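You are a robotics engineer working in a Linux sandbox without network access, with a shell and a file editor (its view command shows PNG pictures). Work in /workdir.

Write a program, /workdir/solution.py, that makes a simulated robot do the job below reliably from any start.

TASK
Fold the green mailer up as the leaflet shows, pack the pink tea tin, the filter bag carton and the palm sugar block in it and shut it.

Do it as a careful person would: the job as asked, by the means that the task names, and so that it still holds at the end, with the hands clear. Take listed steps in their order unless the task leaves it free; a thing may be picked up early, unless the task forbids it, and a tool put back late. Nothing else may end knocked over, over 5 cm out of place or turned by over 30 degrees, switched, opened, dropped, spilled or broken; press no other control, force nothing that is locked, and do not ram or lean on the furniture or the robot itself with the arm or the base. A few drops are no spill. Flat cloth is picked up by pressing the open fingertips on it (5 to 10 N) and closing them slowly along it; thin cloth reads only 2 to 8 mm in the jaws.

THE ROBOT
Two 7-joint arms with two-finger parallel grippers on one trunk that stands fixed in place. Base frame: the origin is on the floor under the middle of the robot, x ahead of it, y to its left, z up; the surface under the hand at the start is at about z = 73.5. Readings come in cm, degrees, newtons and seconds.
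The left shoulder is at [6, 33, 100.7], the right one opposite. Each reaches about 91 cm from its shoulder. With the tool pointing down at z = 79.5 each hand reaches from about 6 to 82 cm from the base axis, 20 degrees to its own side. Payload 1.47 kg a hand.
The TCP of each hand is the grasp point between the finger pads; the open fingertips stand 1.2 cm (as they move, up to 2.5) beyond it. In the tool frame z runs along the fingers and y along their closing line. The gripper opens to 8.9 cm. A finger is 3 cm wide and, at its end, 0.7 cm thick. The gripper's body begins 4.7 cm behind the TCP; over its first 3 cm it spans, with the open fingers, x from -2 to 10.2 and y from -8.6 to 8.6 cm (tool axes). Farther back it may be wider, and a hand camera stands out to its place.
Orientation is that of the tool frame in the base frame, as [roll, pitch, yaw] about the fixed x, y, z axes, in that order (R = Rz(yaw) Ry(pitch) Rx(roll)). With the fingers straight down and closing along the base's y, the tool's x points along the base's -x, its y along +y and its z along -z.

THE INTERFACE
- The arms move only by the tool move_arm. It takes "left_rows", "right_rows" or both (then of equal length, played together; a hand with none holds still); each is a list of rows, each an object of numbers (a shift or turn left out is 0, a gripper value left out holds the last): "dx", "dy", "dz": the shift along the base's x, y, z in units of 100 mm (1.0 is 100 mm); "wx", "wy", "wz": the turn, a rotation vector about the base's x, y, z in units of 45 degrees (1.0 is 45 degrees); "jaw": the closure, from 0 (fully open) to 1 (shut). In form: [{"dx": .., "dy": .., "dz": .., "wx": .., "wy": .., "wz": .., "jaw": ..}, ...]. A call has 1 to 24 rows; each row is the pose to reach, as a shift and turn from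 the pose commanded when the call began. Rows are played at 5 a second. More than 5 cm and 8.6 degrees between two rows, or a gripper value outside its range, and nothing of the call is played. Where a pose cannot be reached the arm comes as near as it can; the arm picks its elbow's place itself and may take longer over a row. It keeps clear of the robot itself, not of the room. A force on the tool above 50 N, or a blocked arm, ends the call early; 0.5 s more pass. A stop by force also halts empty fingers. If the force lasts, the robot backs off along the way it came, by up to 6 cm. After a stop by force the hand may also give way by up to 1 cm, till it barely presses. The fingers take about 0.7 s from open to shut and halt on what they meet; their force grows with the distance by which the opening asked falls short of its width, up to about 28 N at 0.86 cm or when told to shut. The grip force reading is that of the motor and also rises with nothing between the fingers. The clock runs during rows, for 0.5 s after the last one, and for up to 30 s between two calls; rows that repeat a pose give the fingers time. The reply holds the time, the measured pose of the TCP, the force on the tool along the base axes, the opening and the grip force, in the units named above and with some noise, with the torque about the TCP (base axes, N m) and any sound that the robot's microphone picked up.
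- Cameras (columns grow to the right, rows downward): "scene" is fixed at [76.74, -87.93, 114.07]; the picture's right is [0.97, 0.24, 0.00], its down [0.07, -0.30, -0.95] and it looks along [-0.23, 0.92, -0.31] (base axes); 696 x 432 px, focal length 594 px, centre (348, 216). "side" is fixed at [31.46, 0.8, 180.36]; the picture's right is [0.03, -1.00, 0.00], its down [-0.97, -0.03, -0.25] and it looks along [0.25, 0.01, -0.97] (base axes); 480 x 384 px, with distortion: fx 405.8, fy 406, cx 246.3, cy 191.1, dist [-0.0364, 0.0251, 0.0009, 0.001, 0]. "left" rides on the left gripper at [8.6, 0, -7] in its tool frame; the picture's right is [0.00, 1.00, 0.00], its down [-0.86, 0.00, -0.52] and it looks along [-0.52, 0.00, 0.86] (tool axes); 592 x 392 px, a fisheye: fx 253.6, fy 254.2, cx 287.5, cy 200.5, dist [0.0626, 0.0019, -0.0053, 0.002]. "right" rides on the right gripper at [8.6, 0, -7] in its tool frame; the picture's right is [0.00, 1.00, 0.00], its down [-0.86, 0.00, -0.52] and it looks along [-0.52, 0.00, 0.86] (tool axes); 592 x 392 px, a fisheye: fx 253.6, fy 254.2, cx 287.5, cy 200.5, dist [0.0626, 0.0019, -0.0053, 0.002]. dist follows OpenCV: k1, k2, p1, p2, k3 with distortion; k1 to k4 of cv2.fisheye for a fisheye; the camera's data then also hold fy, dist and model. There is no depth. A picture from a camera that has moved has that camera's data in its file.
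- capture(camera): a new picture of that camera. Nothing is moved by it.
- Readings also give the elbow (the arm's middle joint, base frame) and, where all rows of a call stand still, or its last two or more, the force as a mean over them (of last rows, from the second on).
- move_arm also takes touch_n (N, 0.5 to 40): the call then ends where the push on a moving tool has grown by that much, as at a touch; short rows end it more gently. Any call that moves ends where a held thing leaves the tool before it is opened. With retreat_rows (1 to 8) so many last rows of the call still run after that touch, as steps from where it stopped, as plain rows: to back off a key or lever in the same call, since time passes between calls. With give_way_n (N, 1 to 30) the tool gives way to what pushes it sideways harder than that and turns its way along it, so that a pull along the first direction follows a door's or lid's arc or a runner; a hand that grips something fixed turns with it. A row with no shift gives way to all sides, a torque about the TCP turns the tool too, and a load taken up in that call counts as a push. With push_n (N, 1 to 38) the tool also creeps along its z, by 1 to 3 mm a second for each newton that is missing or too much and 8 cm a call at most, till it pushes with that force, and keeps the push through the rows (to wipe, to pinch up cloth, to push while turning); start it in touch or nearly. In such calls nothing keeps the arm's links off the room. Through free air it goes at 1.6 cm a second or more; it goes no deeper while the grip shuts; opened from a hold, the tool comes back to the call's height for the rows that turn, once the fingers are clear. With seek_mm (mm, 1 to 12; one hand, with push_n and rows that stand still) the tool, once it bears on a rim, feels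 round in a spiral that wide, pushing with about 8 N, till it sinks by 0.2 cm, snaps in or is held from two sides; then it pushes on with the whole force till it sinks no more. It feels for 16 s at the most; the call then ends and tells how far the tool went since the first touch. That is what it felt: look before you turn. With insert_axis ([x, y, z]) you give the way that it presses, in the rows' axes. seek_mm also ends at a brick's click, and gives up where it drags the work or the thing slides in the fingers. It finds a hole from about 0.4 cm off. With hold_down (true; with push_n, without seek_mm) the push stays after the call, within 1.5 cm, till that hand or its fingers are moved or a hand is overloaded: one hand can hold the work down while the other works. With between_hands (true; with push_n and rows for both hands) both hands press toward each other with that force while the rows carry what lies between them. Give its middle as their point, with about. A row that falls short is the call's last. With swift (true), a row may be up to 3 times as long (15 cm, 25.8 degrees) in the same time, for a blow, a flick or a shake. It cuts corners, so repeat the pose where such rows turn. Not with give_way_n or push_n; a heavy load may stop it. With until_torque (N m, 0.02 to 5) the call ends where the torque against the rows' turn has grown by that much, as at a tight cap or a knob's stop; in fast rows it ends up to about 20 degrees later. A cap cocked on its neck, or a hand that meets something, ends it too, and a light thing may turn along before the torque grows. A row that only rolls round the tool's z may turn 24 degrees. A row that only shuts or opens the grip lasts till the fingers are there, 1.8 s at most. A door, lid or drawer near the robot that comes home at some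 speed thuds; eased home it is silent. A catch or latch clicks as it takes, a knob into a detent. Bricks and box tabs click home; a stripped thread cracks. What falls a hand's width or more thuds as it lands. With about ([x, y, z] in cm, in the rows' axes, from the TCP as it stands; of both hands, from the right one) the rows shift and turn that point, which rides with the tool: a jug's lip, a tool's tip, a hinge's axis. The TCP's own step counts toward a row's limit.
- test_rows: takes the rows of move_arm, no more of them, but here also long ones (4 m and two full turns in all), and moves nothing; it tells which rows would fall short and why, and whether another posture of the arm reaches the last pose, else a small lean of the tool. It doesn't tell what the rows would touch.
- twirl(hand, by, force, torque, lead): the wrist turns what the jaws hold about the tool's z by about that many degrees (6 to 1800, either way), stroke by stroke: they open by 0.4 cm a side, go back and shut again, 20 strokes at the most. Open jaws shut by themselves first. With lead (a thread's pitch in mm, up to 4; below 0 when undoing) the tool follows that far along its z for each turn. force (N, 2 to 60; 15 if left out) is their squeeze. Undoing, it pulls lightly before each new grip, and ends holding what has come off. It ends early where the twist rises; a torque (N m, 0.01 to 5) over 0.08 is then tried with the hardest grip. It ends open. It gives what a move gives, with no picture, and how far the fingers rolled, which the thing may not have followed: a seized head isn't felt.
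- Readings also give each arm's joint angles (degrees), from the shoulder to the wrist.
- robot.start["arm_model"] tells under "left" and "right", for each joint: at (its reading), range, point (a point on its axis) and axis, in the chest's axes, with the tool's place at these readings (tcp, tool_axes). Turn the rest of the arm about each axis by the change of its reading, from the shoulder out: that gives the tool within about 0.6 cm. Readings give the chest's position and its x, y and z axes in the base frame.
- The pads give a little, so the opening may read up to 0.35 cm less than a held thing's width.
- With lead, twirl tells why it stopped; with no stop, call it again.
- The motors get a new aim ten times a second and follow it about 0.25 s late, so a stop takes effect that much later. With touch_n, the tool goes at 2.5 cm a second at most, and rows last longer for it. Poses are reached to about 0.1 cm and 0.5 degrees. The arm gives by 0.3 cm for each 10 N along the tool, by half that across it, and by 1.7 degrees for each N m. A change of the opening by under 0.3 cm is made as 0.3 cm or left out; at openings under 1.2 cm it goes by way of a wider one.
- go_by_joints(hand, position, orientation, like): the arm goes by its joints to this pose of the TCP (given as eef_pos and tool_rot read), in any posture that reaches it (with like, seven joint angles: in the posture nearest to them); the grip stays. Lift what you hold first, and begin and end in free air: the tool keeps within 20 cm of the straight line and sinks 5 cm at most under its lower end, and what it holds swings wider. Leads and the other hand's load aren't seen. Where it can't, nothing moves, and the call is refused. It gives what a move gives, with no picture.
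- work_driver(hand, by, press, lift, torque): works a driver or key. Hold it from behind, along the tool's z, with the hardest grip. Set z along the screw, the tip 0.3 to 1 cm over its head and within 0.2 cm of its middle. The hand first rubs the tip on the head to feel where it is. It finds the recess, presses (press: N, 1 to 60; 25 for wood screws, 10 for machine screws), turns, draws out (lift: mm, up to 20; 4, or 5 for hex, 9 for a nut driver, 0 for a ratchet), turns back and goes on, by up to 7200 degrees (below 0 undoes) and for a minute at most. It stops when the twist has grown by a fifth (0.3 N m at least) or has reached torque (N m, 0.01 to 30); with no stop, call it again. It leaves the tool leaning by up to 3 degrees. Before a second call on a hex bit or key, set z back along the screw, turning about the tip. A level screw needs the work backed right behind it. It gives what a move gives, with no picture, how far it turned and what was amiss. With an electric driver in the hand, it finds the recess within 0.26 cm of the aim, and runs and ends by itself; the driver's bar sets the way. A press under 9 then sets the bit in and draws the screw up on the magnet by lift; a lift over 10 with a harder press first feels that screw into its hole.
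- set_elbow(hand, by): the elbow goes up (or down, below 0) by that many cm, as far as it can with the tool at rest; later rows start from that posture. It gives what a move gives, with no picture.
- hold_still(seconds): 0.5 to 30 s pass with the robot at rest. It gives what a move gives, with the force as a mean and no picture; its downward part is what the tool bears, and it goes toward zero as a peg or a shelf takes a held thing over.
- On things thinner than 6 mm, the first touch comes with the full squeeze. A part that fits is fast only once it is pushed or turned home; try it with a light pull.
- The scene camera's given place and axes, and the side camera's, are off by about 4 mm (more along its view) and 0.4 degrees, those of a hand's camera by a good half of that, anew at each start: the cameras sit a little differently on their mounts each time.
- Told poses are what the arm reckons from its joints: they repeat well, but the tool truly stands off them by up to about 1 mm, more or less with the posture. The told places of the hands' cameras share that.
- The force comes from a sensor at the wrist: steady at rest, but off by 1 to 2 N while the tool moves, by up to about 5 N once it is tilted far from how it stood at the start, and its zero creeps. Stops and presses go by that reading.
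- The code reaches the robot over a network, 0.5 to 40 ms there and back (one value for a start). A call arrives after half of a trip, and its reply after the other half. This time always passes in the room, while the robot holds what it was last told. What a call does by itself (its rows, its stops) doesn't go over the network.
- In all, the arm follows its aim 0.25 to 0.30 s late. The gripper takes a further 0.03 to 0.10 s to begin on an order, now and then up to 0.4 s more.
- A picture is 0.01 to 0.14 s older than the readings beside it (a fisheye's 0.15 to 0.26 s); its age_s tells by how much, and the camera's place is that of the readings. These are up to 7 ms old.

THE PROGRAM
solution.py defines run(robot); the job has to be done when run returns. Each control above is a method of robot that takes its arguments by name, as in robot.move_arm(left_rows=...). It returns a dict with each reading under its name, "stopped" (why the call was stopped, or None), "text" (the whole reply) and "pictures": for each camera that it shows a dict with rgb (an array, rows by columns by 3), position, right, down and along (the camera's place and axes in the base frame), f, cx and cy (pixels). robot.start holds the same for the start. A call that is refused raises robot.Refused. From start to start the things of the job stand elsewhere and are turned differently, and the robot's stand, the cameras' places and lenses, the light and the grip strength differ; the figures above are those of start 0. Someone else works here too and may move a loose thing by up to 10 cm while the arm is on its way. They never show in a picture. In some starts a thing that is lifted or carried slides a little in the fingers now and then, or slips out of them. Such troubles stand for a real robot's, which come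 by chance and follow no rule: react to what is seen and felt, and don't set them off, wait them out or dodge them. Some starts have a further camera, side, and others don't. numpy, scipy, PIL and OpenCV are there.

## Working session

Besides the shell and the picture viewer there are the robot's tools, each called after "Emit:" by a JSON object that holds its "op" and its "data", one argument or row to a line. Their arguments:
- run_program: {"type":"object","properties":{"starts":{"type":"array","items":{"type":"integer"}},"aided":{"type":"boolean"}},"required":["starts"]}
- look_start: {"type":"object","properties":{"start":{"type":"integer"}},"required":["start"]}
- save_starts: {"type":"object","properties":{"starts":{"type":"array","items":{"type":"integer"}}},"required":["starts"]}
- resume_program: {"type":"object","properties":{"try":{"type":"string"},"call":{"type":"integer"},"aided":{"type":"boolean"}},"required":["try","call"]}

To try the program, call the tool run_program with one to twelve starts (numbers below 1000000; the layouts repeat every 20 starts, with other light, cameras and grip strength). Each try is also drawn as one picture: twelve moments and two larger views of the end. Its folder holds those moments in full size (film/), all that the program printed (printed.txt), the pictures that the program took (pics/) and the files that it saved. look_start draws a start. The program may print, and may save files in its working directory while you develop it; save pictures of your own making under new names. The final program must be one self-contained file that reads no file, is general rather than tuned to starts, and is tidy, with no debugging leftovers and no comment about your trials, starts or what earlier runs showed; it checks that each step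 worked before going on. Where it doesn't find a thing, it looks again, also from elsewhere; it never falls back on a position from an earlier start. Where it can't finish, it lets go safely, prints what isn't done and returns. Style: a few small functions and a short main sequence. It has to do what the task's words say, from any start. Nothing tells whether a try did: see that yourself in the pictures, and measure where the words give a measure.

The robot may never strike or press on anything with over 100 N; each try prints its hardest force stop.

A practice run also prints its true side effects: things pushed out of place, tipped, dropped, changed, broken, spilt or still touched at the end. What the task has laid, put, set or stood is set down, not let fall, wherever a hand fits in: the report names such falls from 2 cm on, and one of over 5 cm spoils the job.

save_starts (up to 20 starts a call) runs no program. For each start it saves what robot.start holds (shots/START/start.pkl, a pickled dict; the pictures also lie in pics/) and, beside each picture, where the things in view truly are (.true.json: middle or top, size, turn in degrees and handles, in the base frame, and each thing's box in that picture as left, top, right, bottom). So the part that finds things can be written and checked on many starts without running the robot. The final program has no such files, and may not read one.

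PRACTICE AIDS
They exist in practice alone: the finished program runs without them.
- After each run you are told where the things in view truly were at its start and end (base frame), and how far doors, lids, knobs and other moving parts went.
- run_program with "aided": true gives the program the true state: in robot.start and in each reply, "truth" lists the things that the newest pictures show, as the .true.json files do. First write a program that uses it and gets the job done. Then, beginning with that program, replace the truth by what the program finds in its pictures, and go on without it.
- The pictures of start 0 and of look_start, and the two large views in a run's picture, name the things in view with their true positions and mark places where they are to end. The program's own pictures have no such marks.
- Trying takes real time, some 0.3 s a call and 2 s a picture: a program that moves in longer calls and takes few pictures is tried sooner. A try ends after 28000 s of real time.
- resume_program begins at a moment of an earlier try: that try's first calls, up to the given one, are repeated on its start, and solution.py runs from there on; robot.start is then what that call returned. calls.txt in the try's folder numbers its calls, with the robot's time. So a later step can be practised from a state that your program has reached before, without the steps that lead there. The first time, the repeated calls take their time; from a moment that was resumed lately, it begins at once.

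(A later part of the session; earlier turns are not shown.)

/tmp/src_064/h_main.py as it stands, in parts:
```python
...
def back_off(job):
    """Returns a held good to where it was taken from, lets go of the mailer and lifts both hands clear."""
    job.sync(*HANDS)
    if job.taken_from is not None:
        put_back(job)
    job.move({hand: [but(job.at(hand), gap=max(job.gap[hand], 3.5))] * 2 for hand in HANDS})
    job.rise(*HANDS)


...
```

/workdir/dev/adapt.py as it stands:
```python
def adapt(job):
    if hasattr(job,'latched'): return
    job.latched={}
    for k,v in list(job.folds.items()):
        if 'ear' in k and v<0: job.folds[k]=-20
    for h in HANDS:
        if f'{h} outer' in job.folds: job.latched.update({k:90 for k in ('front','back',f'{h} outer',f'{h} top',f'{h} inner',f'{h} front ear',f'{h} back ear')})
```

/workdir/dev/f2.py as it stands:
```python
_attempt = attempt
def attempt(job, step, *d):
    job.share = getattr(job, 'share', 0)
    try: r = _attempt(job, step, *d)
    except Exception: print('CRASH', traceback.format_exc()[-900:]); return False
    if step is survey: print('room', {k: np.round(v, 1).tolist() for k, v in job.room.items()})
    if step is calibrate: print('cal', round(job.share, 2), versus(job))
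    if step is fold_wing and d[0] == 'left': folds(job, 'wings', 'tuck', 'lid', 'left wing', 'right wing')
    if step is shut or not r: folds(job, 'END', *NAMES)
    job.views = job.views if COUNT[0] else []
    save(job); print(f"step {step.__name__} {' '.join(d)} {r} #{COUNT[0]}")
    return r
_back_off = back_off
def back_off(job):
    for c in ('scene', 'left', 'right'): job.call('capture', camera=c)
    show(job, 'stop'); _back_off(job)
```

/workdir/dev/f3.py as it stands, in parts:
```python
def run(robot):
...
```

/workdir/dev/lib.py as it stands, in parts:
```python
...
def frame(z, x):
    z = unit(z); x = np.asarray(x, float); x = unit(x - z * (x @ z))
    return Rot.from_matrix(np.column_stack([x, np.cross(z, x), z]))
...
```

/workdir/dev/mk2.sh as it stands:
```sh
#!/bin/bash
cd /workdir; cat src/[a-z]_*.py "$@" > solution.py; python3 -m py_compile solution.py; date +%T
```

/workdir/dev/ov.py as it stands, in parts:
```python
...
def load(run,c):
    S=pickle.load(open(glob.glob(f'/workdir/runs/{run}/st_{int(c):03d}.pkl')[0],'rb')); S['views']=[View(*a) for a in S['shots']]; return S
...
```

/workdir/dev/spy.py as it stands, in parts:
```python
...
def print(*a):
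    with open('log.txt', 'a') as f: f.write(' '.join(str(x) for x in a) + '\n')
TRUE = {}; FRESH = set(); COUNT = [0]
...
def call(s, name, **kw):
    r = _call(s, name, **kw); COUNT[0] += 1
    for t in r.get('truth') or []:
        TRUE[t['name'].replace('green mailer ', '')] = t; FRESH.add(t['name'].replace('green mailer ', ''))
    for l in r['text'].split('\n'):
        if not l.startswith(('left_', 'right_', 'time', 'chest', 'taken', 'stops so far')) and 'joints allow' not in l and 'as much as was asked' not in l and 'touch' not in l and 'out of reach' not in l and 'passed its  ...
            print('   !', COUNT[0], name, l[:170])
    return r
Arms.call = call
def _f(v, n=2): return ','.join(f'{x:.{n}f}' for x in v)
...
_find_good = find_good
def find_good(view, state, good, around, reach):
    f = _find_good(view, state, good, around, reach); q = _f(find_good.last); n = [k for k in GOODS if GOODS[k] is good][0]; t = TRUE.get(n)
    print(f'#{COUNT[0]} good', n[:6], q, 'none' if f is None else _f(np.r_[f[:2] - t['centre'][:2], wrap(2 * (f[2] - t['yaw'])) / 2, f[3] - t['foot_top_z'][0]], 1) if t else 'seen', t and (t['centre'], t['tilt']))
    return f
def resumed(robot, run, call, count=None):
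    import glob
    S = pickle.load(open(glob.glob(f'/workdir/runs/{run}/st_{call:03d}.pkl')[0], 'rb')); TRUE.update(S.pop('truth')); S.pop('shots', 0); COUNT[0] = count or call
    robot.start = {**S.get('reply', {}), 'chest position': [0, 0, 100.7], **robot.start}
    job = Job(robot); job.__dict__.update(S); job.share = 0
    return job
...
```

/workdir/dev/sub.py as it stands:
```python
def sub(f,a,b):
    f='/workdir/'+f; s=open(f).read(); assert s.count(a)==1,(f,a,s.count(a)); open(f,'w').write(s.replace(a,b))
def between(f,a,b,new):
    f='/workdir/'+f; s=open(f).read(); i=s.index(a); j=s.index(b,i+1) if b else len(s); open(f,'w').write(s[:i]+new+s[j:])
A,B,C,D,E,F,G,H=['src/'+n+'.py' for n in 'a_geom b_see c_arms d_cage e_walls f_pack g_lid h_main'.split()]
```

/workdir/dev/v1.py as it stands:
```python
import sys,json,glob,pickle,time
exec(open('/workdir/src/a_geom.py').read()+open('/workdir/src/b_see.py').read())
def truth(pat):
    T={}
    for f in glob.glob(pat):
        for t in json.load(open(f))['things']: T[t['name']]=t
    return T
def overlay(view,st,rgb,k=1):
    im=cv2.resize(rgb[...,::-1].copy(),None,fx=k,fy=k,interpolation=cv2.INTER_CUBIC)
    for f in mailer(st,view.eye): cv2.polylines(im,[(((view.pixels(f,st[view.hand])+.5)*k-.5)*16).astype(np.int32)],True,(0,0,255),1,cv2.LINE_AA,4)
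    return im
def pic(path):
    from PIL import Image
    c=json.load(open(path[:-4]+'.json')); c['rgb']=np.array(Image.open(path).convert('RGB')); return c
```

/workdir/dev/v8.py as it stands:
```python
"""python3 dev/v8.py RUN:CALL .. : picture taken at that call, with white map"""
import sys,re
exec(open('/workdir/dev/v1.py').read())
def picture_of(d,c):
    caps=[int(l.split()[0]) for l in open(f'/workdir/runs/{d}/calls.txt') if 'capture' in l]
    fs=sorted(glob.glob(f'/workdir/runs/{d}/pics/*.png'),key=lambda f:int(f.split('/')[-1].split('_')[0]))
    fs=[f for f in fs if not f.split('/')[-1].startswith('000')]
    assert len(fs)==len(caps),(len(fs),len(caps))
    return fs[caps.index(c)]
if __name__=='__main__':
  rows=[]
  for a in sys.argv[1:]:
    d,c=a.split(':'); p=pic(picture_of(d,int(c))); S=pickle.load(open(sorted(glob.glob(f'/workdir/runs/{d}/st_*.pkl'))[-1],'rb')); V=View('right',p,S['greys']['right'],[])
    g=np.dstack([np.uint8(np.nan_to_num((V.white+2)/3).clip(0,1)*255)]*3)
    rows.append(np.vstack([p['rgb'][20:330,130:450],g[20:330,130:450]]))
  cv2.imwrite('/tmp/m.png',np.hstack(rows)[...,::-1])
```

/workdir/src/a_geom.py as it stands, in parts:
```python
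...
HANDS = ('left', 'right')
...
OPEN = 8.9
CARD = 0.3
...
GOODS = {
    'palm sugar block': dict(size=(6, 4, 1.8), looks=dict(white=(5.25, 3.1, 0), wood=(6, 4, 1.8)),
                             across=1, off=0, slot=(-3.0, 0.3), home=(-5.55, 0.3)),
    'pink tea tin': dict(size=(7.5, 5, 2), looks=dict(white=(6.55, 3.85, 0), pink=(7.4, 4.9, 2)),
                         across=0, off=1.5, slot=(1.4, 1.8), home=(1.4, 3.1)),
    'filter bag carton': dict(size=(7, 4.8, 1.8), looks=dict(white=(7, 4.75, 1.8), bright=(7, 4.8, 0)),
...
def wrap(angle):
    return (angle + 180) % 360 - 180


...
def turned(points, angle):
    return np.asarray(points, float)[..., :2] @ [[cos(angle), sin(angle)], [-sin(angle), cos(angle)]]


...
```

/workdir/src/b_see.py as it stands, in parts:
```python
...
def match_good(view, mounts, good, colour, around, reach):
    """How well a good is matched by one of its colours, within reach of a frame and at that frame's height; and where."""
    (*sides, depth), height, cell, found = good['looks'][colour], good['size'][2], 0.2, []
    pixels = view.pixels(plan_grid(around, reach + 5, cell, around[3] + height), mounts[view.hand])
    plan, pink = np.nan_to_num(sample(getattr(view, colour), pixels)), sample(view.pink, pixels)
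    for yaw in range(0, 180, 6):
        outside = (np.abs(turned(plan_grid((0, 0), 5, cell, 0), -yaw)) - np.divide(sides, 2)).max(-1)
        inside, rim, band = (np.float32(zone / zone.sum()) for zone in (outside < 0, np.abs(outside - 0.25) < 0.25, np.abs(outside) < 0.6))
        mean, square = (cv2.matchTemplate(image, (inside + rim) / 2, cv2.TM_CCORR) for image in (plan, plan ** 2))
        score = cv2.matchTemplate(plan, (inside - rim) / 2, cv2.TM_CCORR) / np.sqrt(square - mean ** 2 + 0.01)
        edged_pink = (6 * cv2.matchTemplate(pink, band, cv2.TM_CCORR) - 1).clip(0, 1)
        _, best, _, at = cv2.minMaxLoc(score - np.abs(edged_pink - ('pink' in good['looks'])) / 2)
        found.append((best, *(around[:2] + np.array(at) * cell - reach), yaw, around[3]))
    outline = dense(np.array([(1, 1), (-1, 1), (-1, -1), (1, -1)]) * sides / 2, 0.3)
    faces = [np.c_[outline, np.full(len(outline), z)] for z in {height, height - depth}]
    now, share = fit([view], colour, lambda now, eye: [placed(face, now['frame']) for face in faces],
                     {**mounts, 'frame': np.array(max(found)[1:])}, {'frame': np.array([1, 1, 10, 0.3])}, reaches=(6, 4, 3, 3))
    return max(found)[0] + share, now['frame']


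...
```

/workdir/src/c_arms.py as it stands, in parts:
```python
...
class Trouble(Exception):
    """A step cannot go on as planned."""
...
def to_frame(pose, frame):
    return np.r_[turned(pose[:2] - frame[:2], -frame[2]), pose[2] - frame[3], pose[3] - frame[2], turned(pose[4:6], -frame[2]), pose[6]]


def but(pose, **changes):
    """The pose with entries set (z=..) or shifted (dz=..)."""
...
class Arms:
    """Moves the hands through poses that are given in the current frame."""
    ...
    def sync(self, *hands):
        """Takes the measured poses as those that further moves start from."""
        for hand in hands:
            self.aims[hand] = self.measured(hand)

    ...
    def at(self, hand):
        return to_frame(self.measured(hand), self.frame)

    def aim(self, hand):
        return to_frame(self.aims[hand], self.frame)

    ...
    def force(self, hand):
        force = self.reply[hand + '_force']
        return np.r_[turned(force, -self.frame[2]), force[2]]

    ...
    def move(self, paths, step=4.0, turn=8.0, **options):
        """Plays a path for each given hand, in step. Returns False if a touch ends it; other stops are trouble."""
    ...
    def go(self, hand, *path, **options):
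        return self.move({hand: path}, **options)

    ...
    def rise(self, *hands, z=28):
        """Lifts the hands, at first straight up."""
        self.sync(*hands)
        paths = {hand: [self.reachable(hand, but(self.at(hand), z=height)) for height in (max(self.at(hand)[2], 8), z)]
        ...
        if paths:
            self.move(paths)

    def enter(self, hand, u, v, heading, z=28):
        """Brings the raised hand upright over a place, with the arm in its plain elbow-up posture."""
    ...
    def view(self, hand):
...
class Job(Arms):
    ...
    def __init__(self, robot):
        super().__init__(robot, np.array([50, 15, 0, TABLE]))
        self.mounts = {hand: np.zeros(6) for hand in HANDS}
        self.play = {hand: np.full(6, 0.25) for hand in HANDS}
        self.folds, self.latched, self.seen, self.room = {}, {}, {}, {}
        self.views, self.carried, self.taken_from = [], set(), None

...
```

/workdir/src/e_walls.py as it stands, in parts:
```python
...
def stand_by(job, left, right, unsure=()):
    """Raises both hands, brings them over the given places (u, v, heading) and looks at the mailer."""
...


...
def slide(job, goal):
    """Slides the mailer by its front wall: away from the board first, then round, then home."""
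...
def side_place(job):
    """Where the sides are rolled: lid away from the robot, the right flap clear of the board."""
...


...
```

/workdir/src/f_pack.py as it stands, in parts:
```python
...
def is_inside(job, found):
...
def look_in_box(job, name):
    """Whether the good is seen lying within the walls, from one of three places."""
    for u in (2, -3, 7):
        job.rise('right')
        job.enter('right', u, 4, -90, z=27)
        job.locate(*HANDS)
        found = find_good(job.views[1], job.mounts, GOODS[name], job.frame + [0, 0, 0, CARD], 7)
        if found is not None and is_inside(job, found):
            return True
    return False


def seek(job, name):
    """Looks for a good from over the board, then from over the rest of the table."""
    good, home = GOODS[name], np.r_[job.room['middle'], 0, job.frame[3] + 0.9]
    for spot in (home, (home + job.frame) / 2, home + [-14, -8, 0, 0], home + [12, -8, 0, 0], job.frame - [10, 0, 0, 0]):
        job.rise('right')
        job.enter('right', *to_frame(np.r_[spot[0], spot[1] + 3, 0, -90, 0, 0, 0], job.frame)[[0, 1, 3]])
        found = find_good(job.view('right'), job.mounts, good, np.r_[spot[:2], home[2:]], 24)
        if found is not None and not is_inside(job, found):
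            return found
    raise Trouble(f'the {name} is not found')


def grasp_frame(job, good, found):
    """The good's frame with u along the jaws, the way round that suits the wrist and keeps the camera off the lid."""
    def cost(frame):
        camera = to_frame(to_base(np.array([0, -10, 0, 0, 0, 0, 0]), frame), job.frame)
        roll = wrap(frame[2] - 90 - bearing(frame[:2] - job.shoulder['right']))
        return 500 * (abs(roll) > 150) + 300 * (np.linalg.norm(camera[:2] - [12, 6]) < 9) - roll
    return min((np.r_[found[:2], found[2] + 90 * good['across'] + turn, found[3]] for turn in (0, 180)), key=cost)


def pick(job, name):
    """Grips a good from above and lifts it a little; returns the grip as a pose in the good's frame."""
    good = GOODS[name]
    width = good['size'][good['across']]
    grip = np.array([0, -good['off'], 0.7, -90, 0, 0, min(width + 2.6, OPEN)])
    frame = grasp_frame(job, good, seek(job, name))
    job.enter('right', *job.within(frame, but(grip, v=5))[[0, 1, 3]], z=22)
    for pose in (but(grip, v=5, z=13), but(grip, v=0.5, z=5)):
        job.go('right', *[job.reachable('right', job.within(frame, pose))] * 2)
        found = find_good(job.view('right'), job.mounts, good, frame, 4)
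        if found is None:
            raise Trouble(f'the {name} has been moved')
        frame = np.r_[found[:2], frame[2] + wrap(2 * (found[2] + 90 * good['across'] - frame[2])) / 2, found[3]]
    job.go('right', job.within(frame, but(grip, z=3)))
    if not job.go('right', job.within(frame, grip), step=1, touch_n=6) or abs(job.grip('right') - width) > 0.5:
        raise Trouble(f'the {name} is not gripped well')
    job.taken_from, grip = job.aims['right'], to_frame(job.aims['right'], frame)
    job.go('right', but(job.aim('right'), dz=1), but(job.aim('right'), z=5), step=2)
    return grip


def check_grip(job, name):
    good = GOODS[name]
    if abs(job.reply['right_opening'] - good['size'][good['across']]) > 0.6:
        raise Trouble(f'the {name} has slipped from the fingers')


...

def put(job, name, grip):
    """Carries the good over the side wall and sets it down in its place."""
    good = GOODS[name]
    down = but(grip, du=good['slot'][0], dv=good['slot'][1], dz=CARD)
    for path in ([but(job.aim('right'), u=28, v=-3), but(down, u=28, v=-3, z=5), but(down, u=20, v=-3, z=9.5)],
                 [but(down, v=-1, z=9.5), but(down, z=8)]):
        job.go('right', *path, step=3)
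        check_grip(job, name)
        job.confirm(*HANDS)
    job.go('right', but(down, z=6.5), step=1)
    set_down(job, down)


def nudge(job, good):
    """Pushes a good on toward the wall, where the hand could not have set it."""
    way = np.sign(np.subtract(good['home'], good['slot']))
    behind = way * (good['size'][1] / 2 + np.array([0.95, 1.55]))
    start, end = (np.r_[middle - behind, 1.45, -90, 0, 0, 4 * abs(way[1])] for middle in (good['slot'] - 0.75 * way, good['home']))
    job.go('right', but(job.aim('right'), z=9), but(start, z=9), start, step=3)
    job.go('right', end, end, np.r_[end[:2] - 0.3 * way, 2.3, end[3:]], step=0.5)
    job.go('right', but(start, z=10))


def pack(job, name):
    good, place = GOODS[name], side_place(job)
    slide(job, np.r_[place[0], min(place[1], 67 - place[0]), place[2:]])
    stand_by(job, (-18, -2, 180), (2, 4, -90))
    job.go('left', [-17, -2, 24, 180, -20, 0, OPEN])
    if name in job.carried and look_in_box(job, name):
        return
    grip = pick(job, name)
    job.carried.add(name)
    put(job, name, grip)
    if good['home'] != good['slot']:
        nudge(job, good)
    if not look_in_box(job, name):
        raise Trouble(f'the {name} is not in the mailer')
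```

```bash
cd /workdir; grep -E "confirm" runs/065_start45/log.txt | tail -12 | cut -c1-60 | tr '\n' ';'; python3 - <<'E'
import glob,pickle,subprocess
a=[]
for f in sorted(glob.glob('/workdir/runs/065_start45/st_*.pkl')):
    S=pickle.load(open(f,'rb'))
    if S['taken_from'] is not None: a.append('065_start45:'+str(int(f[-7:-4])))
print(a); subprocess.run(['python3','/workdir/dev/v8.py',*[a[i] for i in (0,1,3,4,5)]])
E
```

```text
#172 290s confirm [48.1,15.9,-90.7] q0.88 err[-0.16,0.18 -0.;#218 384s confirm [48.0,15.8,-90.4] q0.93 err[-0.17,0.12 0.6;#221 387s confirm [48.0,15.6,-90.5] q0.78 err[-0.03,0.10 0.5;#254 435s confirm [48.1,16.0,-90.3] q0.91 err[-0.18,0.13 0.7;#257 438s confirm [48.0,15.8,-90.7] q0.87 err[-0.02,0.03 0.3;#290 483s confirm [48.1,16.1,-89.9] q0.90 err[-0.26,0.04 1.1;#293 486s confirm [48.1,15.8,-90.2] q0.89 err[-0.04,-0.01 0.;#310 507s confirm [48.2,16.0,-90.9] q0.91 err[-0.16,0.12 0.1;#327 538s confirm [48.2,16.0,-91.1] q0.95 err[-0.27,0.12 -0.;#343 566s confirm [48.2,15.8,-91.4] q0.86 err[-0.09,0.07 -0.;#361 594s confirm [48.1,15.6,-91.5] q0.87 err[0.10,-0.00 -0.;#364 597s confirm [48.2,15.9,-90.5] q0.84 err[-0.10,-0.12 0.;['065_start45:218', '065_start45:221', '065_start45:254', '065_start45:257', '065_start45:290', '065_start45:293']
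```

View /tmp/m.png

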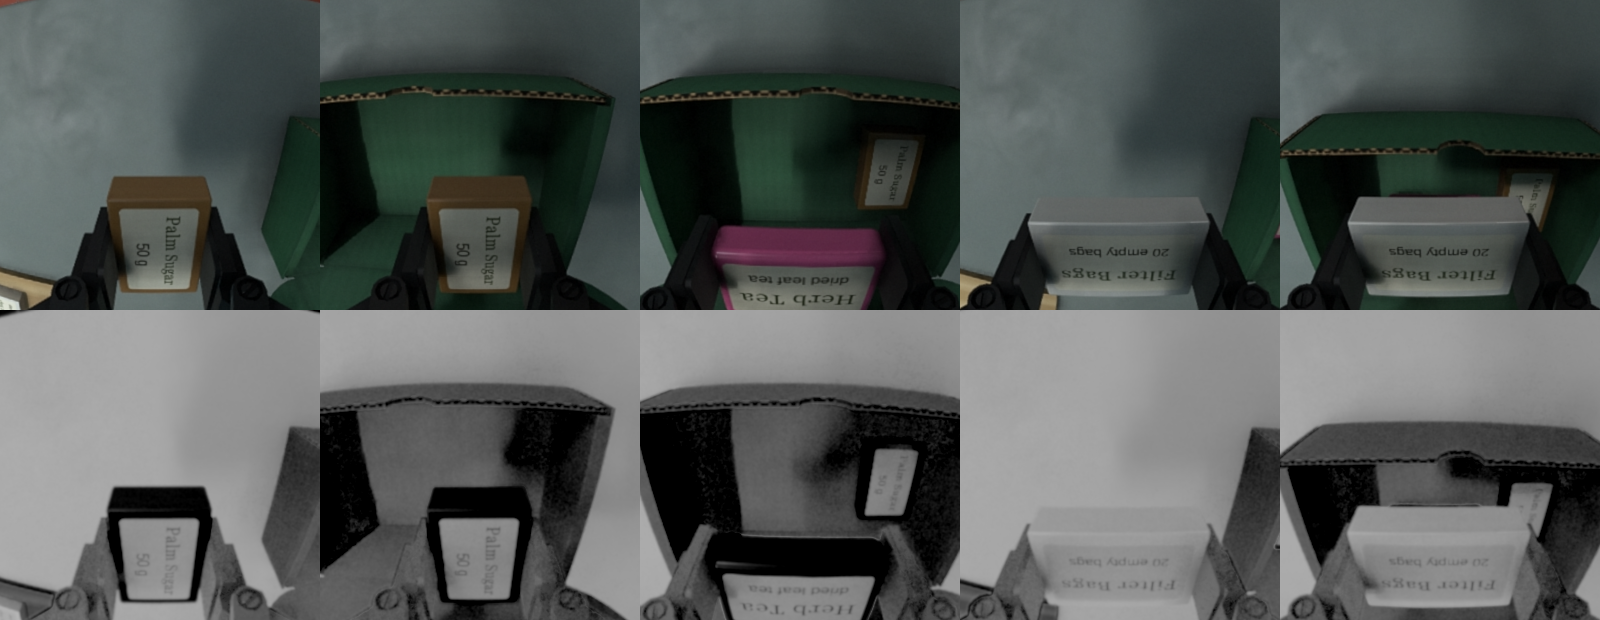

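```bash
cd /workdir; export OMP_NUM_THREADS=1; python3 - <<'E'
exec(open('dev/sub.py').read())
sub(B,"return max(found)[0] + share, now['frame']","return max(found)[0] + share, np.r_[now['frame'][:3], around[3]]")
sub(C,"self.views, self.carried, self.taken_from = [], set(), None","self.views, self.taken_from = [], None")
sub(F,"GOODS[name], job.frame + [0, 0, 0, CARD], 7)","GOODS[name], job.frame, 7, heights=(CARD, CARD + 2))")
between(F,"def seek","def grasp_frame",'''def seek(job, name):
    """Looks for a good from over the board, then from over the rest of the table."""
    board, box = np.array(job.room['middle']), job.frame[:2]
    for spot in (board, (board + box) / 2, board + [-14, -8], board + [12, -8], box - [10, 10]):
        job.rise('right')
        job.enter('right', *to_frame(np.r_[spot[0], spot[1] + 3, 0, -90, 0, 0, 0], job.frame)[[0, 1, 3]])
        found = find_good(job.view('right'), job.mounts, GOODS[name], spot, 24)
        if found is not None and not is_inside(job, found):
            return found
    raise Trouble(f'the {name} is not found')


''')
sub(F,'''    job.taken_from, grip = job.aims['right'], to_frame(job.aims['right'], frame)
''','''    if job.taken_from is None:
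        job.taken_from = job.aims['right']
    grip = to_frame(job.aims['right'], frame)
''')
between(F,"def check_grip","def put(",'''def holds_good(job):
    return job.gripped.get('right') and job.reply['right_opening'] > job.gripped['right'] - 0.6


def set_down(job, pose):
    """Lowers the held good by touch and lets go of it, unless it comes to rest too high."""
    if job.go('right', but(pose, dz=2.6), step=0.5, touch_n=6):
        job.go('right', but(pose, dz=-1.2), step=0.3, touch_n=3)
    if job.at('right')[2] > pose[2] + 2.4:
        raise Trouble('something is in the way')
    free = but(job.at('right'), dz=0.1, dgap=0.8)
    job.go('right', free, free, but(free, dz=5))


def put_back(job):
    """Returns the held good to where it was first taken from."""
    pose = to_frame(job.taken_from, job.frame)
    pose, height = but(pose, gap=job.gap['right']), 9.5 if job.at('right')[0] < 18 else 5
    job.go('right', but(job.aim('right'), z=height), but(job.aim('right'), z=height, u=28), but(pose, z=5))
    set_down(job, pose)
    job.taken_from = None


''')
sub(F,'''        check_grip(job, name)
''','''        if not holds_good(job):
            raise Trouble(f'the {name} has slipped from the fingers')
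''')
sub(F,'''    job.go('right', but(job.aim('right'), z=9), but(start, z=9), start, step=3)
    job.go('right', end, end, np.r_[end[:2] - 0.3 * way, 2.3, end[3:]], step=0.5)
''','''    job.go('right', but(job.aim('right'), z=9), but(start, z=9), but(start, z=5), step=3)
    if job.go('right', start, step=0.5, touch_n=4):
        job.go('right', end, end, np.r_[end[:2] - 0.3 * way, 2.3, end[3:]], step=0.5)
''')
between(F,"def pack(","",'''def stand_ready(job, aside=0):
    """Slides the mailer to where the right hand reaches into it, or aside of that, and has the left camera watch it."""
    place = side_place(job)
    slide(job, np.r_[place[0], min(place[1], 67 - place[0]) + aside, place[2:]])
    stand_by(job, (-18, -2, 180), (2, 4, -90))
    job.go('left', [-17, -2, 24, 180, -20, 0, OPEN])


def pack(job, name):
    """Packs a good. One that has fallen beside the mailer is first brought back to the board."""
    good = GOODS[name]
    stand_ready(job)
    if job.taken_from is None or not look_in_box(job, name):
        if job.taken_from is not None:
            stand_ready(job, aside=12)
            pick(job, name)
            put_back(job)
            stand_ready(job)
        put(job, name, pick(job, name))
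        if good['home'] != good['slot']:
            nudge(job, good)
        if not look_in_box(job, name):
            raise Trouble(f'the {name} is not in the mailer')
    job.taken_from = None


''')
between(H,"    job.sync(*HANDS)","    job.rise",'''    job.sync(*HANDS)
    if holds_good(job) and job.taken_from is not None:
        put_back(job)
    job.move({hand: [but(job.at(hand), gap=max(job.reply[hand + '_opening'], 3.5))] * 2 for hand in HANDS})
''')
between('dev/spy.py',"def find_good(","def resumed",'''def find_good(view, state, good, around, reach, **kw):
    find_good.last = (); f = _find_good(view, state, good, around, reach, **kw); q = _f(find_good.last); n = [k for k in GOODS if GOODS[k] is good][0]; t = TRUE.get(n)
    print(f'#{COUNT[0]} good', n[:6], q, 'none' if f is None else _f(np.r_[f[:2] - t['centre'][:2], wrap(2 * (f[2] - t['yaw'])) / 2, f[3] - t['foot_top_z'][0]], 1) if t else 'seen', t and (t['centre'], t['tilt']))
    return f
''')
sub('dev/spy.py',"    return r\nArms.call = call","""    for h in HANDS:
        if h + '_still pressing' in r['text'] or np.linalg.norm(r[h + '_force']) > 30: print(f"   f {COUNT[0]} {h[0]} [{_f(s.at(h)[:3])}] F[{_f(s.force(h), 0)}] M[{_f(r[h + '_moment'], 1)}] o{r[h + '_opening']}")
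    return r
Arms.call = call""")
sub('dev/f2.py',"    if step is shut or","""    if step is pack and r:
        m = TRUE['green mailer']; print('  goods', *[f"{n[:2]}[{_f(turned(np.subtract(TRUE[n]['centre'][:2], m['centre'][:2]), -m['yaw']), 1)} {wrap(2 * (TRUE[n]['yaw'] - m['yaw'] - 90 * GOODS[n]['across'])) / 2:.0f} z{TRUE[n]['foot_top_z'][0] - 73.5:.1f}]" for n in list(GOODS)[:list(GOODS).index(d[0]) + 1]])
    if step is shut or""")
E
dev/mk2.sh dev/spy.py dev/f2.py; cat src/h_main.py | head -14
```

```text
19:01:58
# ---------------------------------------------------------------- the job

def back_off(job):
    """Returns a held good to where it was taken from, lets go of the mailer and lifts both hands clear."""
    job.sync(*HANDS)
    if holds_good(job) and job.taken_from is not None:
        put_back(job)
    job.move({hand: [but(job.at(hand), gap=max(job.reply[hand + '_opening'], 3.5))] * 2 for hand in HANDS})
    job.rise(*HANDS)


def attempt(job, step, *details):
    """Does a step; after trouble it backs off, looks for the mailer anew and tries again."""
    for count in range(5):
```

Emit:
{"op": "run_program", "data": {
  "starts": [43,49,50,53,54,55,56,57,58,41],
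  "aided": true
}}

```text
start 43: the program ran to its end; ended at 618 s after 371 calls; force stops 0; side effects: none; picture: runs/067_start43/film.png
truly, at the start (base frame, cm): green mailer middle [40.2, 10.9, 73.6], turned -47.0 degrees; pink tea tin middle [54.0, -26.8, 75.4], turned -98.0 degrees; green mailer inside top [40.5, 11.2, 73.8], turned -47.0 degrees; filter bag carton middle [62.8, -28.6, 75.3], turned -107.0 degrees; palm sugar block middle [71.6, -30.4, 75.3], turned -99.0 degrees; green mailer right back ear middle [54.7, 8.6, 73.6], turned to 0.0 degrees (shut 90.0, open 0.0); green mailer back wall middle [46.8, 17.1, 73.6], turned to -0.0 degrees (shut 90.0, open 0.0); green mailer right outer wall middle [48.8, 1.8, 73.6], turned to -0.0 degrees (shut 90.0, open 0.0); green mailer right lid wing middle [60.5, 15.6, 73.6], turned to 0.0 degrees (shut 90.0, open 0.0); green mailer right wall top middle [51.2, -0.7, 73.6], turned to 0.0 degrees (shut 90.0, open 0.0); green mailer lid middle [53.2, 23.2, 73.6], turned to -0.0 degrees (shut 90.0, open 0.0); green mailer right inner wall middle [53.5, -3.2, 73.6], turned to 0.0 degrees (shut 90.0, open 0.0); green mailer right front ear middle [41.7, -3.7, 73.6], turned to -0.0 degrees (shut 90.0, open 0.0); green mailer front wall middle [33.6, 4.7, 73.6], turned to 0.0 degrees (shut 90.0, open 0.0); green mailer left back ear middle [38.7, 25.5, 73.6], turned to 0.0 degrees (shut 90.0, open 0.0); green mailer tuck flap middle [59.4, 29.1, 73.6], turned to -0.0 degrees (shut 90.0, open 0.0)
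truly, at the end (base frame, cm): green mailer middle [48.7, 15.0, 73.6], turned -93.0 degrees; pink tea tin middle [51.7, 13.5, 74.8], turned 87.0 degrees; filter bag carton middle [46.4, 13.7, 74.7], turned 87.0 degrees; palm sugar block middle [49.1, 20.8, 74.7], turned -5.0 degrees; green mailer right wall top middle [48.2, 6.0, 79.9], turned to 91.9 degrees (shut 90.0, open 0.0); green mailer left wall top middle [49.3, 24.0, 79.9], turned to 92.2 degrees (shut 90.0, open 0.0); green mailer right lid wing middle [48.3, 6.8, 77.4], turned to 89.8 degrees (shut 90.0, open 0.0); green mailer right front ear middle [44.9, 6.2, 76.7], turned to 89.5 degrees (shut 90.0, open 0.0); green mailer right outer wall middle [48.2, 5.6, 76.8], turned to 89.6 degrees (shut 90.0, open 0.0); green mailer right inner wall middle [48.2, 6.4, 76.8], turned to 87.4 degrees (shut 90.0, open 0.0); green mailer left lid wing middle [49.3, 23.2, 77.4], turned to 89.7 degrees (shut 90.0, open 0.0); green mailer left front ear middle [45.9, 24.2, 76.7], turned to 89.5 degrees (shut 90.0, open 0.0); green mailer left outer wall middle [49.3, 24.3, 76.8], turned to 89.6 degrees (shut 90.0, open 0.0); green mailer left inner wall middle [49.2, 23.6, 76.8], turned to 87.2 degrees (shut 90.0, open 0.0); green mailer lid middle [48.8, 15.0, 79.7], turned to 91.1 degrees (shut 90.0, open 0.0); green mailer right back ear middle [51.4, 5.8, 76.6], turned to 89.5 degrees (shut 90.0, open 0.0)
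truly, parts that move: green mailer right back ear turns from 90 (shut) to 0 (open) degrees: 0 at the start, -49.6 to 159.8 on the way, 89.5 at the end; green mailer back wall turns from 90 (shut) to 0 (open) degrees: -0 at the start, -0 to 153.9 on the way, 91.1 at the end; green mailer right outer wall turns from 90 (shut) to 0 (open) degrees: -0 at the start, -0 to 90.4 on the way, 89.6 at the end; green mailer right lid wing turns from 90 (shut) to 0 (open) degrees: 0 at the start, -1.6 to 154.1 on the way, 89.8 at the end; green mailer right wall top turns from 90 (shut) to 0 (open) degrees: 0 at the start, 0 to 98.1 on the way, 91.9 at the end; green mailer lid turns from 90 (shut) to 0 (open) degrees: -0 at the start, -25.1 to 91.1 on the way, 91.1 at the end; green mailer right inner wall turns from 90 (shut) to 0 (open) degrees: 0 at the start, 0 to 110.3 on the way, 87.4 at the end; green mailer right front ear turns from 90 (shut) to 0 (open) degrees: -0 at the start, -52 to 150.4 on the way, 89.5 at the end

start 49: the program ran to its end; ended at 868 s after 511 calls; force stops 0; side effects: none; picture: runs/067_start49/film.png
truly, at the start (base frame, cm): green mailer middle [58.9, 20.8, 73.6], turned -62.0 degrees; pink tea tin middle [66.2, -11.4, 75.4], turned -179.0 degrees; green mailer inside top [59.2, 21.0, 73.8], turned -62.0 degrees; filter bag carton middle [65.8, -20.3, 75.3], turned 172.0 degrees; palm sugar block middle [65.4, -29.3, 75.3], turned -180.0 degrees; green mailer left front ear middle [45.5, 26.7, 73.6], turned to -0.0 degrees (shut 90.0, open 0.0); order board middle [65.8, -20.3, 73.9], turned 177.0 degrees; green mailer front wall middle [50.9, 16.5, 73.6], turned to 0.0 degrees (shut 90.0, open 0.0);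 green mailer left outer wall middle [52.9, 31.8, 73.6], turned to -0.0 degrees (shut 90.0, open 0.0); green mailer left wall top middle [51.3, 34.8, 73.6], turned to 0.0 degrees (shut 90.0, open 0.0); green mailer left inner wall middle [49.6, 37.8, 73.6], turned to 0.0 degrees (shut 90.0, open 0.0); green mailer right front ear middle [56.6, 6.3, 73.6], turned to -0.0 degrees (shut 90.0, open 0.0); green mailer left back ear middle [61.2, 35.2, 73.6], turned to 0.0 degrees (shut 90.0, open 0.0); green mailer back wall middle [66.8, 25.1, 73.6], turned to -0.0 degrees (shut 90.0, open 0.0); green mailer right outer wall middle [64.8, 9.8, 73.6], turned to -0.0 degrees (shut 90.0, open 0.0); green mailer right inner wall middle [68.1, 3.7, 73.6], turned to 0.0 degrees (shut 90.0, open 0.0)
truly, at the end (base frame, cm): green mailer middle [51.0, 16.3, 73.6], turned -91.0 degrees; pink tea tin middle [53.9, 14.8, 74.8], turned -92.0 degrees; green mailer inside top [51.4, 16.3, 73.8], turned -91.0 degrees; filter bag carton middle [48.6, 15.0, 74.7], turned -93.0 degrees; palm sugar block middle [51.3, 21.7, 74.7], turned -2.0 degrees; green mailer right wall top middle [50.7, 7.3, 79.9], turned to 91.0 degrees (shut 90.0, open 0.0); green mailer left wall top middle [51.2, 25.4, 80.0], turned to 80.7 degrees (shut 90.0, open 0.0); green mailer right lid wing middle [50.9, 8.1, 77.4], turned to 89.0 degrees (shut 90.0, open 0.0); green mailer right front ear middle [47.5, 7.4, 76.7], turned to 89.5 degrees (shut 90.0, open 0.0); green mailer right outer wall middle [50.7, 7.0, 76.8], turned to 89.6 degrees (shut 90.0, open 0.0); green mailer right inner wall middle [50.7, 7.7, 76.8], turned to 88.3 degrees (shut 90.0, open 0.0); green mailer left lid wing middle [51.3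, 24.6, 77.4], turned to 89.5 degrees (shut 90.0, open 0.0); green mailer left inner wall middle [51.2, 25.0, 77.0], turned to 98.5 degrees (shut 90.0, open 0.0); green mailer left outer wall middle [51.2, 25.7, 76.8], turned to 89.6 degrees (shut 90.0, open 0.0); green mailer left front ear middle [47.9, 25.4, 76.7], turned to 89.5 degrees (shut 90.0, open 0.0); green mailer lid middle [51.1, 16.3, 79.8], turned to 91.3 degrees (shut 90.0, open 0.0)
truly, parts that move: green mailer left front ear turns from 90 (shut) to 0 (open) degrees: -0 at the start, -41.3 to 151.9 on the way, 89.5 at the end; green mailer front wall turns from 90 (shut) to 0 (open) degrees: 0 at the start, 0 to 150.2 on the way, 90.1 at the end; green mailer left outer wall turns from 90 (shut) to 0 (open) degrees: -0 at the start, -0 to 90.4 on the way, 89.6 at the end; green mailer left wall top turns from 90 (shut) to 0 (open) degrees: 0 at the start, -0.6 to 90 on the way, 80.7 at the end; green mailer left inner wall turns from 90 (shut) to 0 (open) degrees: 0 at the start, 0 to 110.2 on the way, 98.5 at the end; green mailer right front ear turns from 90 (shut) to 0 (open) degrees: -0 at the start, -41.3 to 147.5 on the way, 89.5 at the end; green mailer left back ear turns from 90 (shut) to 0 (open) degrees: 0 at the start, -38.4 to 153.1 on the way, 89.5 at the end; green mailer back wall turns from 90 (shut) to 0 (open) degrees: -0 at the start, -0 to 151 on the way, 90.3 at the end

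start 50: the program ran to its end; ended at 691 s after 417 calls; force stops 0; side effects: none; picture: runs/067_start50/film.png
truly, at the start (base frame, cm): green mailer middle [44.9, 34.2, 73.6], turned -133.0 degrees; pink tea tin middle [61.7, -3.6, 75.4], turned 163.0 degrees; green mailer inside top [45.2, 34.0, 73.8], turned -133.0 degrees; filter bag carton middle [58.5, -12.0, 75.3], turned 154.0 degrees; palm sugar block middle [55.3, -20.5, 75.3], turned 162.0 degrees; green mailer back wall middle [51.6, 28.1, 73.6], turned to -0.0 degrees (shut 90.0, open 0.0); green mailer right outer wall middle [36.5, 25.1, 73.6], turned to -0.0 degrees (shut 90.0, open 0.0); green mailer front wall middle [38.3, 40.4, 73.6], turned to 0.0 degrees (shut 90.0, open 0.0); green mailer right back ear middle [43.6, 19.7, 73.6], turned to 0.0 degrees (shut 90.0, open 0.0); green mailer left outer wall middle [53.4, 43.4, 73.6], turned to -0.0 degrees (shut 90.0, open 0.0); green mailer left back ear middle [59.4, 36.7, 73.6], turned to 0.0 degrees (shut 90.0, open 0.0); green mailer right wall top middle [34.1, 22.5, 73.6], turned to 0.0 degrees (shut 90.0, open 0.0); green mailer right front ear middle [30.5, 31.8, 73.6], turned to -0.0 degrees (shut 90.0, open 0.0); green mailer lid middle [58.1, 22.1, 73.6], turned to -0.0 degrees (shut 90.0, open 0.0); order board middle [58.5, -12.0, 73.9], turned 159.0 degrees; green mailer left front ear middle [46.3, 48.8, 73.6], turned to -0.0 degrees (shut 90.0, open 0.0)
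truly, at the end (base frame, cm): green mailer middle [48.4, 19.1, 73.6], turned -91.0 degrees; pink tea tin middle [51.5, 17.7, 74.8], turned -90.0 degrees; green mailer inside top [48.8, 19.1, 73.8], turned -91.0 degrees; filter bag carton middle [46.2, 17.7, 74.7], turned -91.0 degrees; palm sugar block middle [48.9, 25.0, 74.7], turned 176.0 degrees; green mailer right wall top middle [48.2, 10.1, 80.0], turned to 88.7 degrees (shut 90.0, open 0.0); green mailer left wall top middle [48.6, 28.1, 80.0], turned to 85.3 degrees (shut 90.0, open 0.0); green mailer right lid wing middle [48.3, 10.8, 77.5], turned to 89.0 degrees (shut 90.0, open 0.0); green mailer right outer wall middle [48.2, 9.7, 76.8], turned to 89.6 degrees (shut 90.0, open 0.0); green mailer right front ear middle [44.9, 10.1, 76.7], turned to 89.5 degrees (shut 90.0, open 0.0); green mailer right inner wall middle [48.2, 10.4, 76.9], turned to 90.6 degrees (shut 90.0, open 0.0); green mailer left lid wing middle [48.7, 27.3, 77.5], turned to 89.2 degrees (shut 90.0, open 0.0); green mailer lid middle [48.5, 19.1, 79.8], turned to 90.6 degrees (shut 90.0, open 0.0); green mailer left outer wall middle [48.6, 28.4, 76.8], turned to 89.6 degrees (shut 90.0, open 0.0); green mailer left front ear middle [45.3, 28.2, 76.7], turned to 89.5 degrees (shut 90.0, open 0.0); green mailer right back ear middle [51.5, 10.0, 76.6], turned to 89.5 degrees (shut 90.0, open 0.0)
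truly, parts that move: green mailer back wall turns from 90 (shut) to 0 (open) degrees: -0 at the start, -0.1 to 153.4 on the way, 90.8 at the end; green mailer right outer wall turns from 90 (shut) to 0 (open) degrees: -0 at the start, -0 to 90.4 on the way, 89.6 at the end; green mailer front wall turns from 90 (shut) to 0 (open) degrees: 0 at the start, 0 to 150.4 on the way, 89.6 at the end; green mailer right back ear turns from 90 (shut) to 0 (open) degrees: 0 at the start, -47.5 to 160.7 on the way, 89.5 at the end; green mailer left outer wall turns from 90 (shut) to 0 (open) degrees: -0 at the start, -0.4 to 90.4 on the way, 89.6 at the end; green mailer left back ear turns from 90 (shut) to 0 (open) degrees: 0 at the start, -47.5 to 154.1 on the way, 89.5 at the end; green mailer right wall top turns from 90 (shut) to 0 (open) degrees: 0 at the start, -0.2 to 98 on the way, 88.7 at the end; green mailer right front ear turns from 90 (shut) to 0 (open) degrees: -0 at the start, -42.1 to 148.4 on the way, 89.5 at the end

start 53: the program ran to its end; ended at 598 s after 360 calls; force stops 0; side effects: none; picture: runs/067_start53/film.png
truly, at the start (base frame, cm): green mailer middle [46.3, 15.0, 73.6], turned -79.0 degrees; pink tea tin middle [64.9, -21.4, 75.4], turned 125.0 degrees; green mailer inside top [46.7, 15.1, 73.8], turned -79.0 degrees; filter bag carton middle [57.1, -26.0, 75.3], turned 116.0 degrees; palm sugar block middle [49.4, -30.6, 75.3], turned 124.0 degrees; green mailer front wall middle [37.4, 13.4, 73.6], turned to 0.0 degrees (shut 90.0, open 0.0); order board middle [57.1, -26.0, 73.9], turned 121.0 degrees; green mailer left outer wall middle [44.0, 27.3, 73.6], turned to -0.0 degrees (shut 90.0, open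 0.0); green mailer back wall middle [55.2, 16.7, 73.6], turned to -0.0 degrees (shut 90.0, open 0.0); green mailer left front ear middle [35.4, 24.8, 73.6], turned to -0.0 degrees (shut 90.0, open 0.0); green mailer right inner wall middle [49.8, -4.1, 73.6], turned to 0.0 degrees (shut 90.0, open 0.0); green mailer right outer wall middle [48.6, 2.7, 73.6], turned to -0.0 degrees (shut 90.0, open 0.0); green mailer right front ear middle [39.6, 2.0, 73.6], turned to -0.0 degrees (shut 90.0, open 0.0); green mailer left wall top middle [43.4, 30.7, 73.6], turned to 0.0 degrees (shut 90.0, open 0.0); green mailer left back ear middle [52.9, 28.1, 73.6], turned to 0.0 degrees (shut 90.0, open 0.0); green mailer right back ear middle [57.2, 5.2, 73.6], turned to 0.0 degrees (shut 90.0, open 0.0)
truly, at the end (base frame, cm): green mailer middle [48.5, 15.3, 73.6], turned -92.0 degrees; pink tea tin middle [51.5, 13.8, 74.8], turned -92.0 degrees; green mailer inside top [48.9, 15.3, 73.8], turned -92.0 degrees; filter bag carton middle [46.1, 14.1, 74.7], turned -91.0 degrees; green mailer right wall top middle [48.2, 6.3, 79.9], turned to 92.8 degrees (shut 90.0, open 0.0); green mailer left wall top middle [48.8, 24.3, 79.9], turned to 92.1 degrees (shut 90.0, open 0.0); green mailer right lid wing middle [48.3, 7.1, 77.4], turned to 90.5 degrees (shut 90.0, open 0.0); green mailer right outer wall middle [48.2, 6.0, 76.8], turned to 89.6 degrees (shut 90.0, open 0.0); green mailer right front ear middle [44.9, 6.4, 76.7], turned to 89.5 degrees (shut 90.0, open 0.0); green mailer right inner wall middle [48.2, 6.7, 76.8], turned to 86.5 degrees (shut 90.0, open 0.0); green mailer left lid wing middle [48.9, 23.5, 77.4], turned to 89.1 degrees (shut 90.0, open 0.0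); green mailer lid middle [48.6, 15.3, 79.8], turned to 91.1 degrees (shut 90.0, open 0.0); green mailer left outer wall middle [48.9, 24.7, 76.8], turned to 89.6 degrees (shut 90.0, open 0.0); green mailer left front ear middle [45.5, 24.4, 76.7], turned to 89.5 degrees (shut 90.0, open 0.0); green mailer right back ear middle [51.4, 6.2, 76.6], turned to 89.5 degrees (shut 90.0, open 0.0); green mailer left inner wall middle [48.8, 23.9, 76.8], turned to 87.2 degrees (shut 90.0, open 0.0)
truly, parts that move: green mailer front wall turns from 90 (shut) to 0 (open) degrees: 0 at the start, 0 to 152.6 on the way, 89.5 at the end; green mailer left outer wall turns from 90 (shut) to 0 (open) degrees: -0 at the start, -0.4 to 90.4 on the way, 89.6 at the end; green mailer back wall turns from 90 (shut) to 0 (open) degrees: -0 at the start, -0 to 151.6 on the way, 90.8 at the end; green mailer left front ear turns from 90 (shut) to 0 (open) degrees: -0 at the start, -50.5 to 146.6 on the way, 89.5 at the end; green mailer right inner wall turns from 90 (shut) to 0 (open) degrees: 0 at the start, 0 to 109.7 on the way, 86.5 at the end; green mailer right outer wall turns from 90 (shut) to 0 (open) degrees: -0 at the start, -0 to 90.4 on the way, 89.6 at the end; green mailer right front ear turns from 90 (shut) to 0 (open) degrees: -0 at the start, -50.5 to 151.2 on the way, 89.5 at the end; green mailer left wall top turns from 90 (shut) to 0 (open) degrees: 0 at the start, -0.6 to 93 on the way, 92.1 at the end

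start 54: the program ran to its end; ended at 481 s after 286 calls; force stops 0; side effects: none; picture: runs/067_start54/film.png
truly, at the start (base frame, cm): green mailer middle [56.7, 8.7, 73.6], turned -4.0 degrees; pink tea tin middle [52.9, -27.1, 75.4], turned -98.0 degrees; green mailer inside top [56.8, 9.1, 73.8], turned -4.0 degrees; filter bag carton middle [61.7, -28.9, 75.3], turned -107.0 degrees; palm sugar block middle [70.5, -30.8, 75.3], turned -99.0 degrees; order board middle [61.7, -28.9, 73.9], turned -102.0 degrees; green mailer left back ear middle [45.8, 18.5, 73.6], turned to 0.0 degrees (shut 90.0, open 0.0); green mailer left outer wall middle [44.3, 9.7, 73.6], turned to -0.0 degrees (shut 90.0, open 0.0); green mailer left wall top middle [40.8, 9.9, 73.6], turned to -0.0 degrees (shut 90.0, open 0.0); green mailer left inner wall middle [37.4, 10.2, 73.6], turned to -0.0 degrees (shut 90.0, open 0.0); green mailer left lid wing middle [47.6, 27.5, 73.6], turned to 0.0 degrees (shut 90.0, open 0.0); green mailer back wall middle [57.4, 17.7, 73.6], turned to -0.0 degrees (shut 90.0, open 0.0); green mailer left front ear middle [44.5, 0.7, 73.6], turned to -0.0 degrees (shut 90.0, open 0.0); green mailer lid middle [58.1, 26.6, 73.6], turned to -0.0 degrees (shut 90.0, open 0.0); green mailer front wall middle [56.0, -0.3, 73.6], turned to 0.0 degrees (shut 90.0, open 0.0); green mailer tuck flap middle [58.8, 35.1, 73.6], turned to -0.0 degrees (shut 90.0, open 0.0)
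truly, at the end (base frame, cm): green mailer middle [47.8, 14.9, 73.6], turned -91.0 degrees; pink tea tin middle [52.9, -27.1, 75.4], turned -98.0 degrees; green mailer inside top [48.2, 14.9, 73.8], turned -91.0 degrees; filter bag carton middle [61.3, -28.8, 75.3], turned -107.0 degrees; palm sugar block middle [67.9, -29.2, 75.3], turned -103.0 degrees; green mailer left lid wing middle [54.1, 25.3, 85.8], turned to 1.3 degrees (shut 90.0, open 0.0); green mailer tuck flap middle [54.2, 14.8, 94.2], turned to 0.8 degrees (shut 90.0, open 0.0); green mailer left wall top middle [48.0, 24.0, 79.9], turned to 90.9 degrees (shut 90.0, open 0.0); green mailer lid middle [53.9, 14.8, 85.7], turned to -1.1 degrees (shut 90.0, open 0.0); green mailer left outer wall middle [48.0, 24.3, 76.8], turned to 89.6 degrees (shut 90.0, open 0.0); green mailer left inner wall middle [48.0, 23.6, 76.8], turned to 88.4 degrees (shut 90.0, open 0.0); green mailer left front ear middle [44.7, 24.0, 76.7], turned to 89.5 degrees (shut 90.0, open 0.0); green mailer left back ear middle [51.3, 23.9, 76.7], turned to 89.5 degrees (shut 90.0, open 0.0); order board middle [61.7, -28.9, 73.9], turned -102.0 degrees; green mailer front wall middle [41.9, 15.1, 76.8], turned to 90.1 degrees (shut 90.0, open 0.0); green mailer back wall middle [53.7, 14.8, 76.8], turned to 89.3 degrees (shut 90.0, open 0.0)
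truly, parts that move: green mailer left back ear turns from 90 (shut) to 0 (open) degrees: 0 at the start, -42.8 to 153.4 on the way, 89.5 at the end; green mailer left outer wall turns from 90 (shut) to 0 (open) degrees: -0 at the start, -0.5 to 90.4 on the way, 89.6 at the end; green mailer left wall top turns from 90 (shut) to 0 (open) degrees: -0 at the start, -0.6 to 95.4 on the way, 90.9 at the end; green mailer left inner wall turns from 90 (shut) to 0 (open) degrees: -0 at the start, -0 to 109 on the way, 88.4 at the end; green mailer left lid wing turns from 90 (shut) to 0 (open) degrees: 0 at the start, 0 to 1.5 on the way, 1.3 at the end; green mailer back wall turns from 90 (shut) to 0 (open) degrees: -0 at the start, -0 to 152.1 on the way, 89.3 at the end; green mailer left front ear turns from 90 (shut) to 0 (open) degrees: -0 at the start, -37.5 to 153.1 on the way, 89.5 at the end; green mailer lid turns from 90 (shut) to 0 (open) degrees: -0 at the start, -2.2 to 11.3 on the way, -1.1 at the end

start 55: the program ran to its end; ended at 658 s after 390 calls; force stops 0; side effects: none; picture: runs/067_start55/film.png
truly, at the start (base frame, cm): green mailer middle [40.8, 27.4, 73.6], turned -155.0 degrees; pink tea tin middle [64.4, -21.6, 75.4], turned 57.0 degrees; green mailer inside top [40.9, 27.0, 73.8], turned -155.0 degrees; filter bag carton middle [57.3, -16.1, 75.3], turned 48.0 degrees; palm sugar block middle [50.2, -10.7, 75.3], turned 56.0 degrees; green mailer back wall middle [44.6, 19.1, 73.6], turned to -0.0 degrees (shut 90.0, open 0.0); order board middle [57.3, -16.1, 73.9], turned 53.0 degrees; green mailer right back ear middle [34.0, 14.4, 73.6], turned to 0.0 degrees (shut 90.0, open 0.0); green mailer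 lid middle [48.3, 11.1, 73.6], turned to -0.0 degrees (shut 90.0, open 0.0); green mailer right outer wall middle [29.4, 22.1, 73.6], turned to -0.0 degrees (shut 90.0, open 0.0); green mailer right lid wing middle [38.8, 6.6, 73.6], turned to 0.0 degrees (shut 90.0, open 0.0); green mailer left back ear middle [55.1, 24.1, 73.6], turned to 0.0 degrees (shut 90.0, open 0.0); green mailer tuck flap middle [51.9, 3.3, 73.6], turned to -0.0 degrees (shut 90.0, open 0.0); green mailer right wall top middle [26.3, 20.7, 73.6], turned to -0.0 degrees (shut 90.0, open 0.0); green mailer front wall middle [37.0, 35.6, 73.6], turned to 0.0 degrees (shut 90.0, open 0.0); green mailer left outer wall middle [52.1, 32.6, 73.6], turned to -0.0 degrees (shut 90.0, open 0.0)
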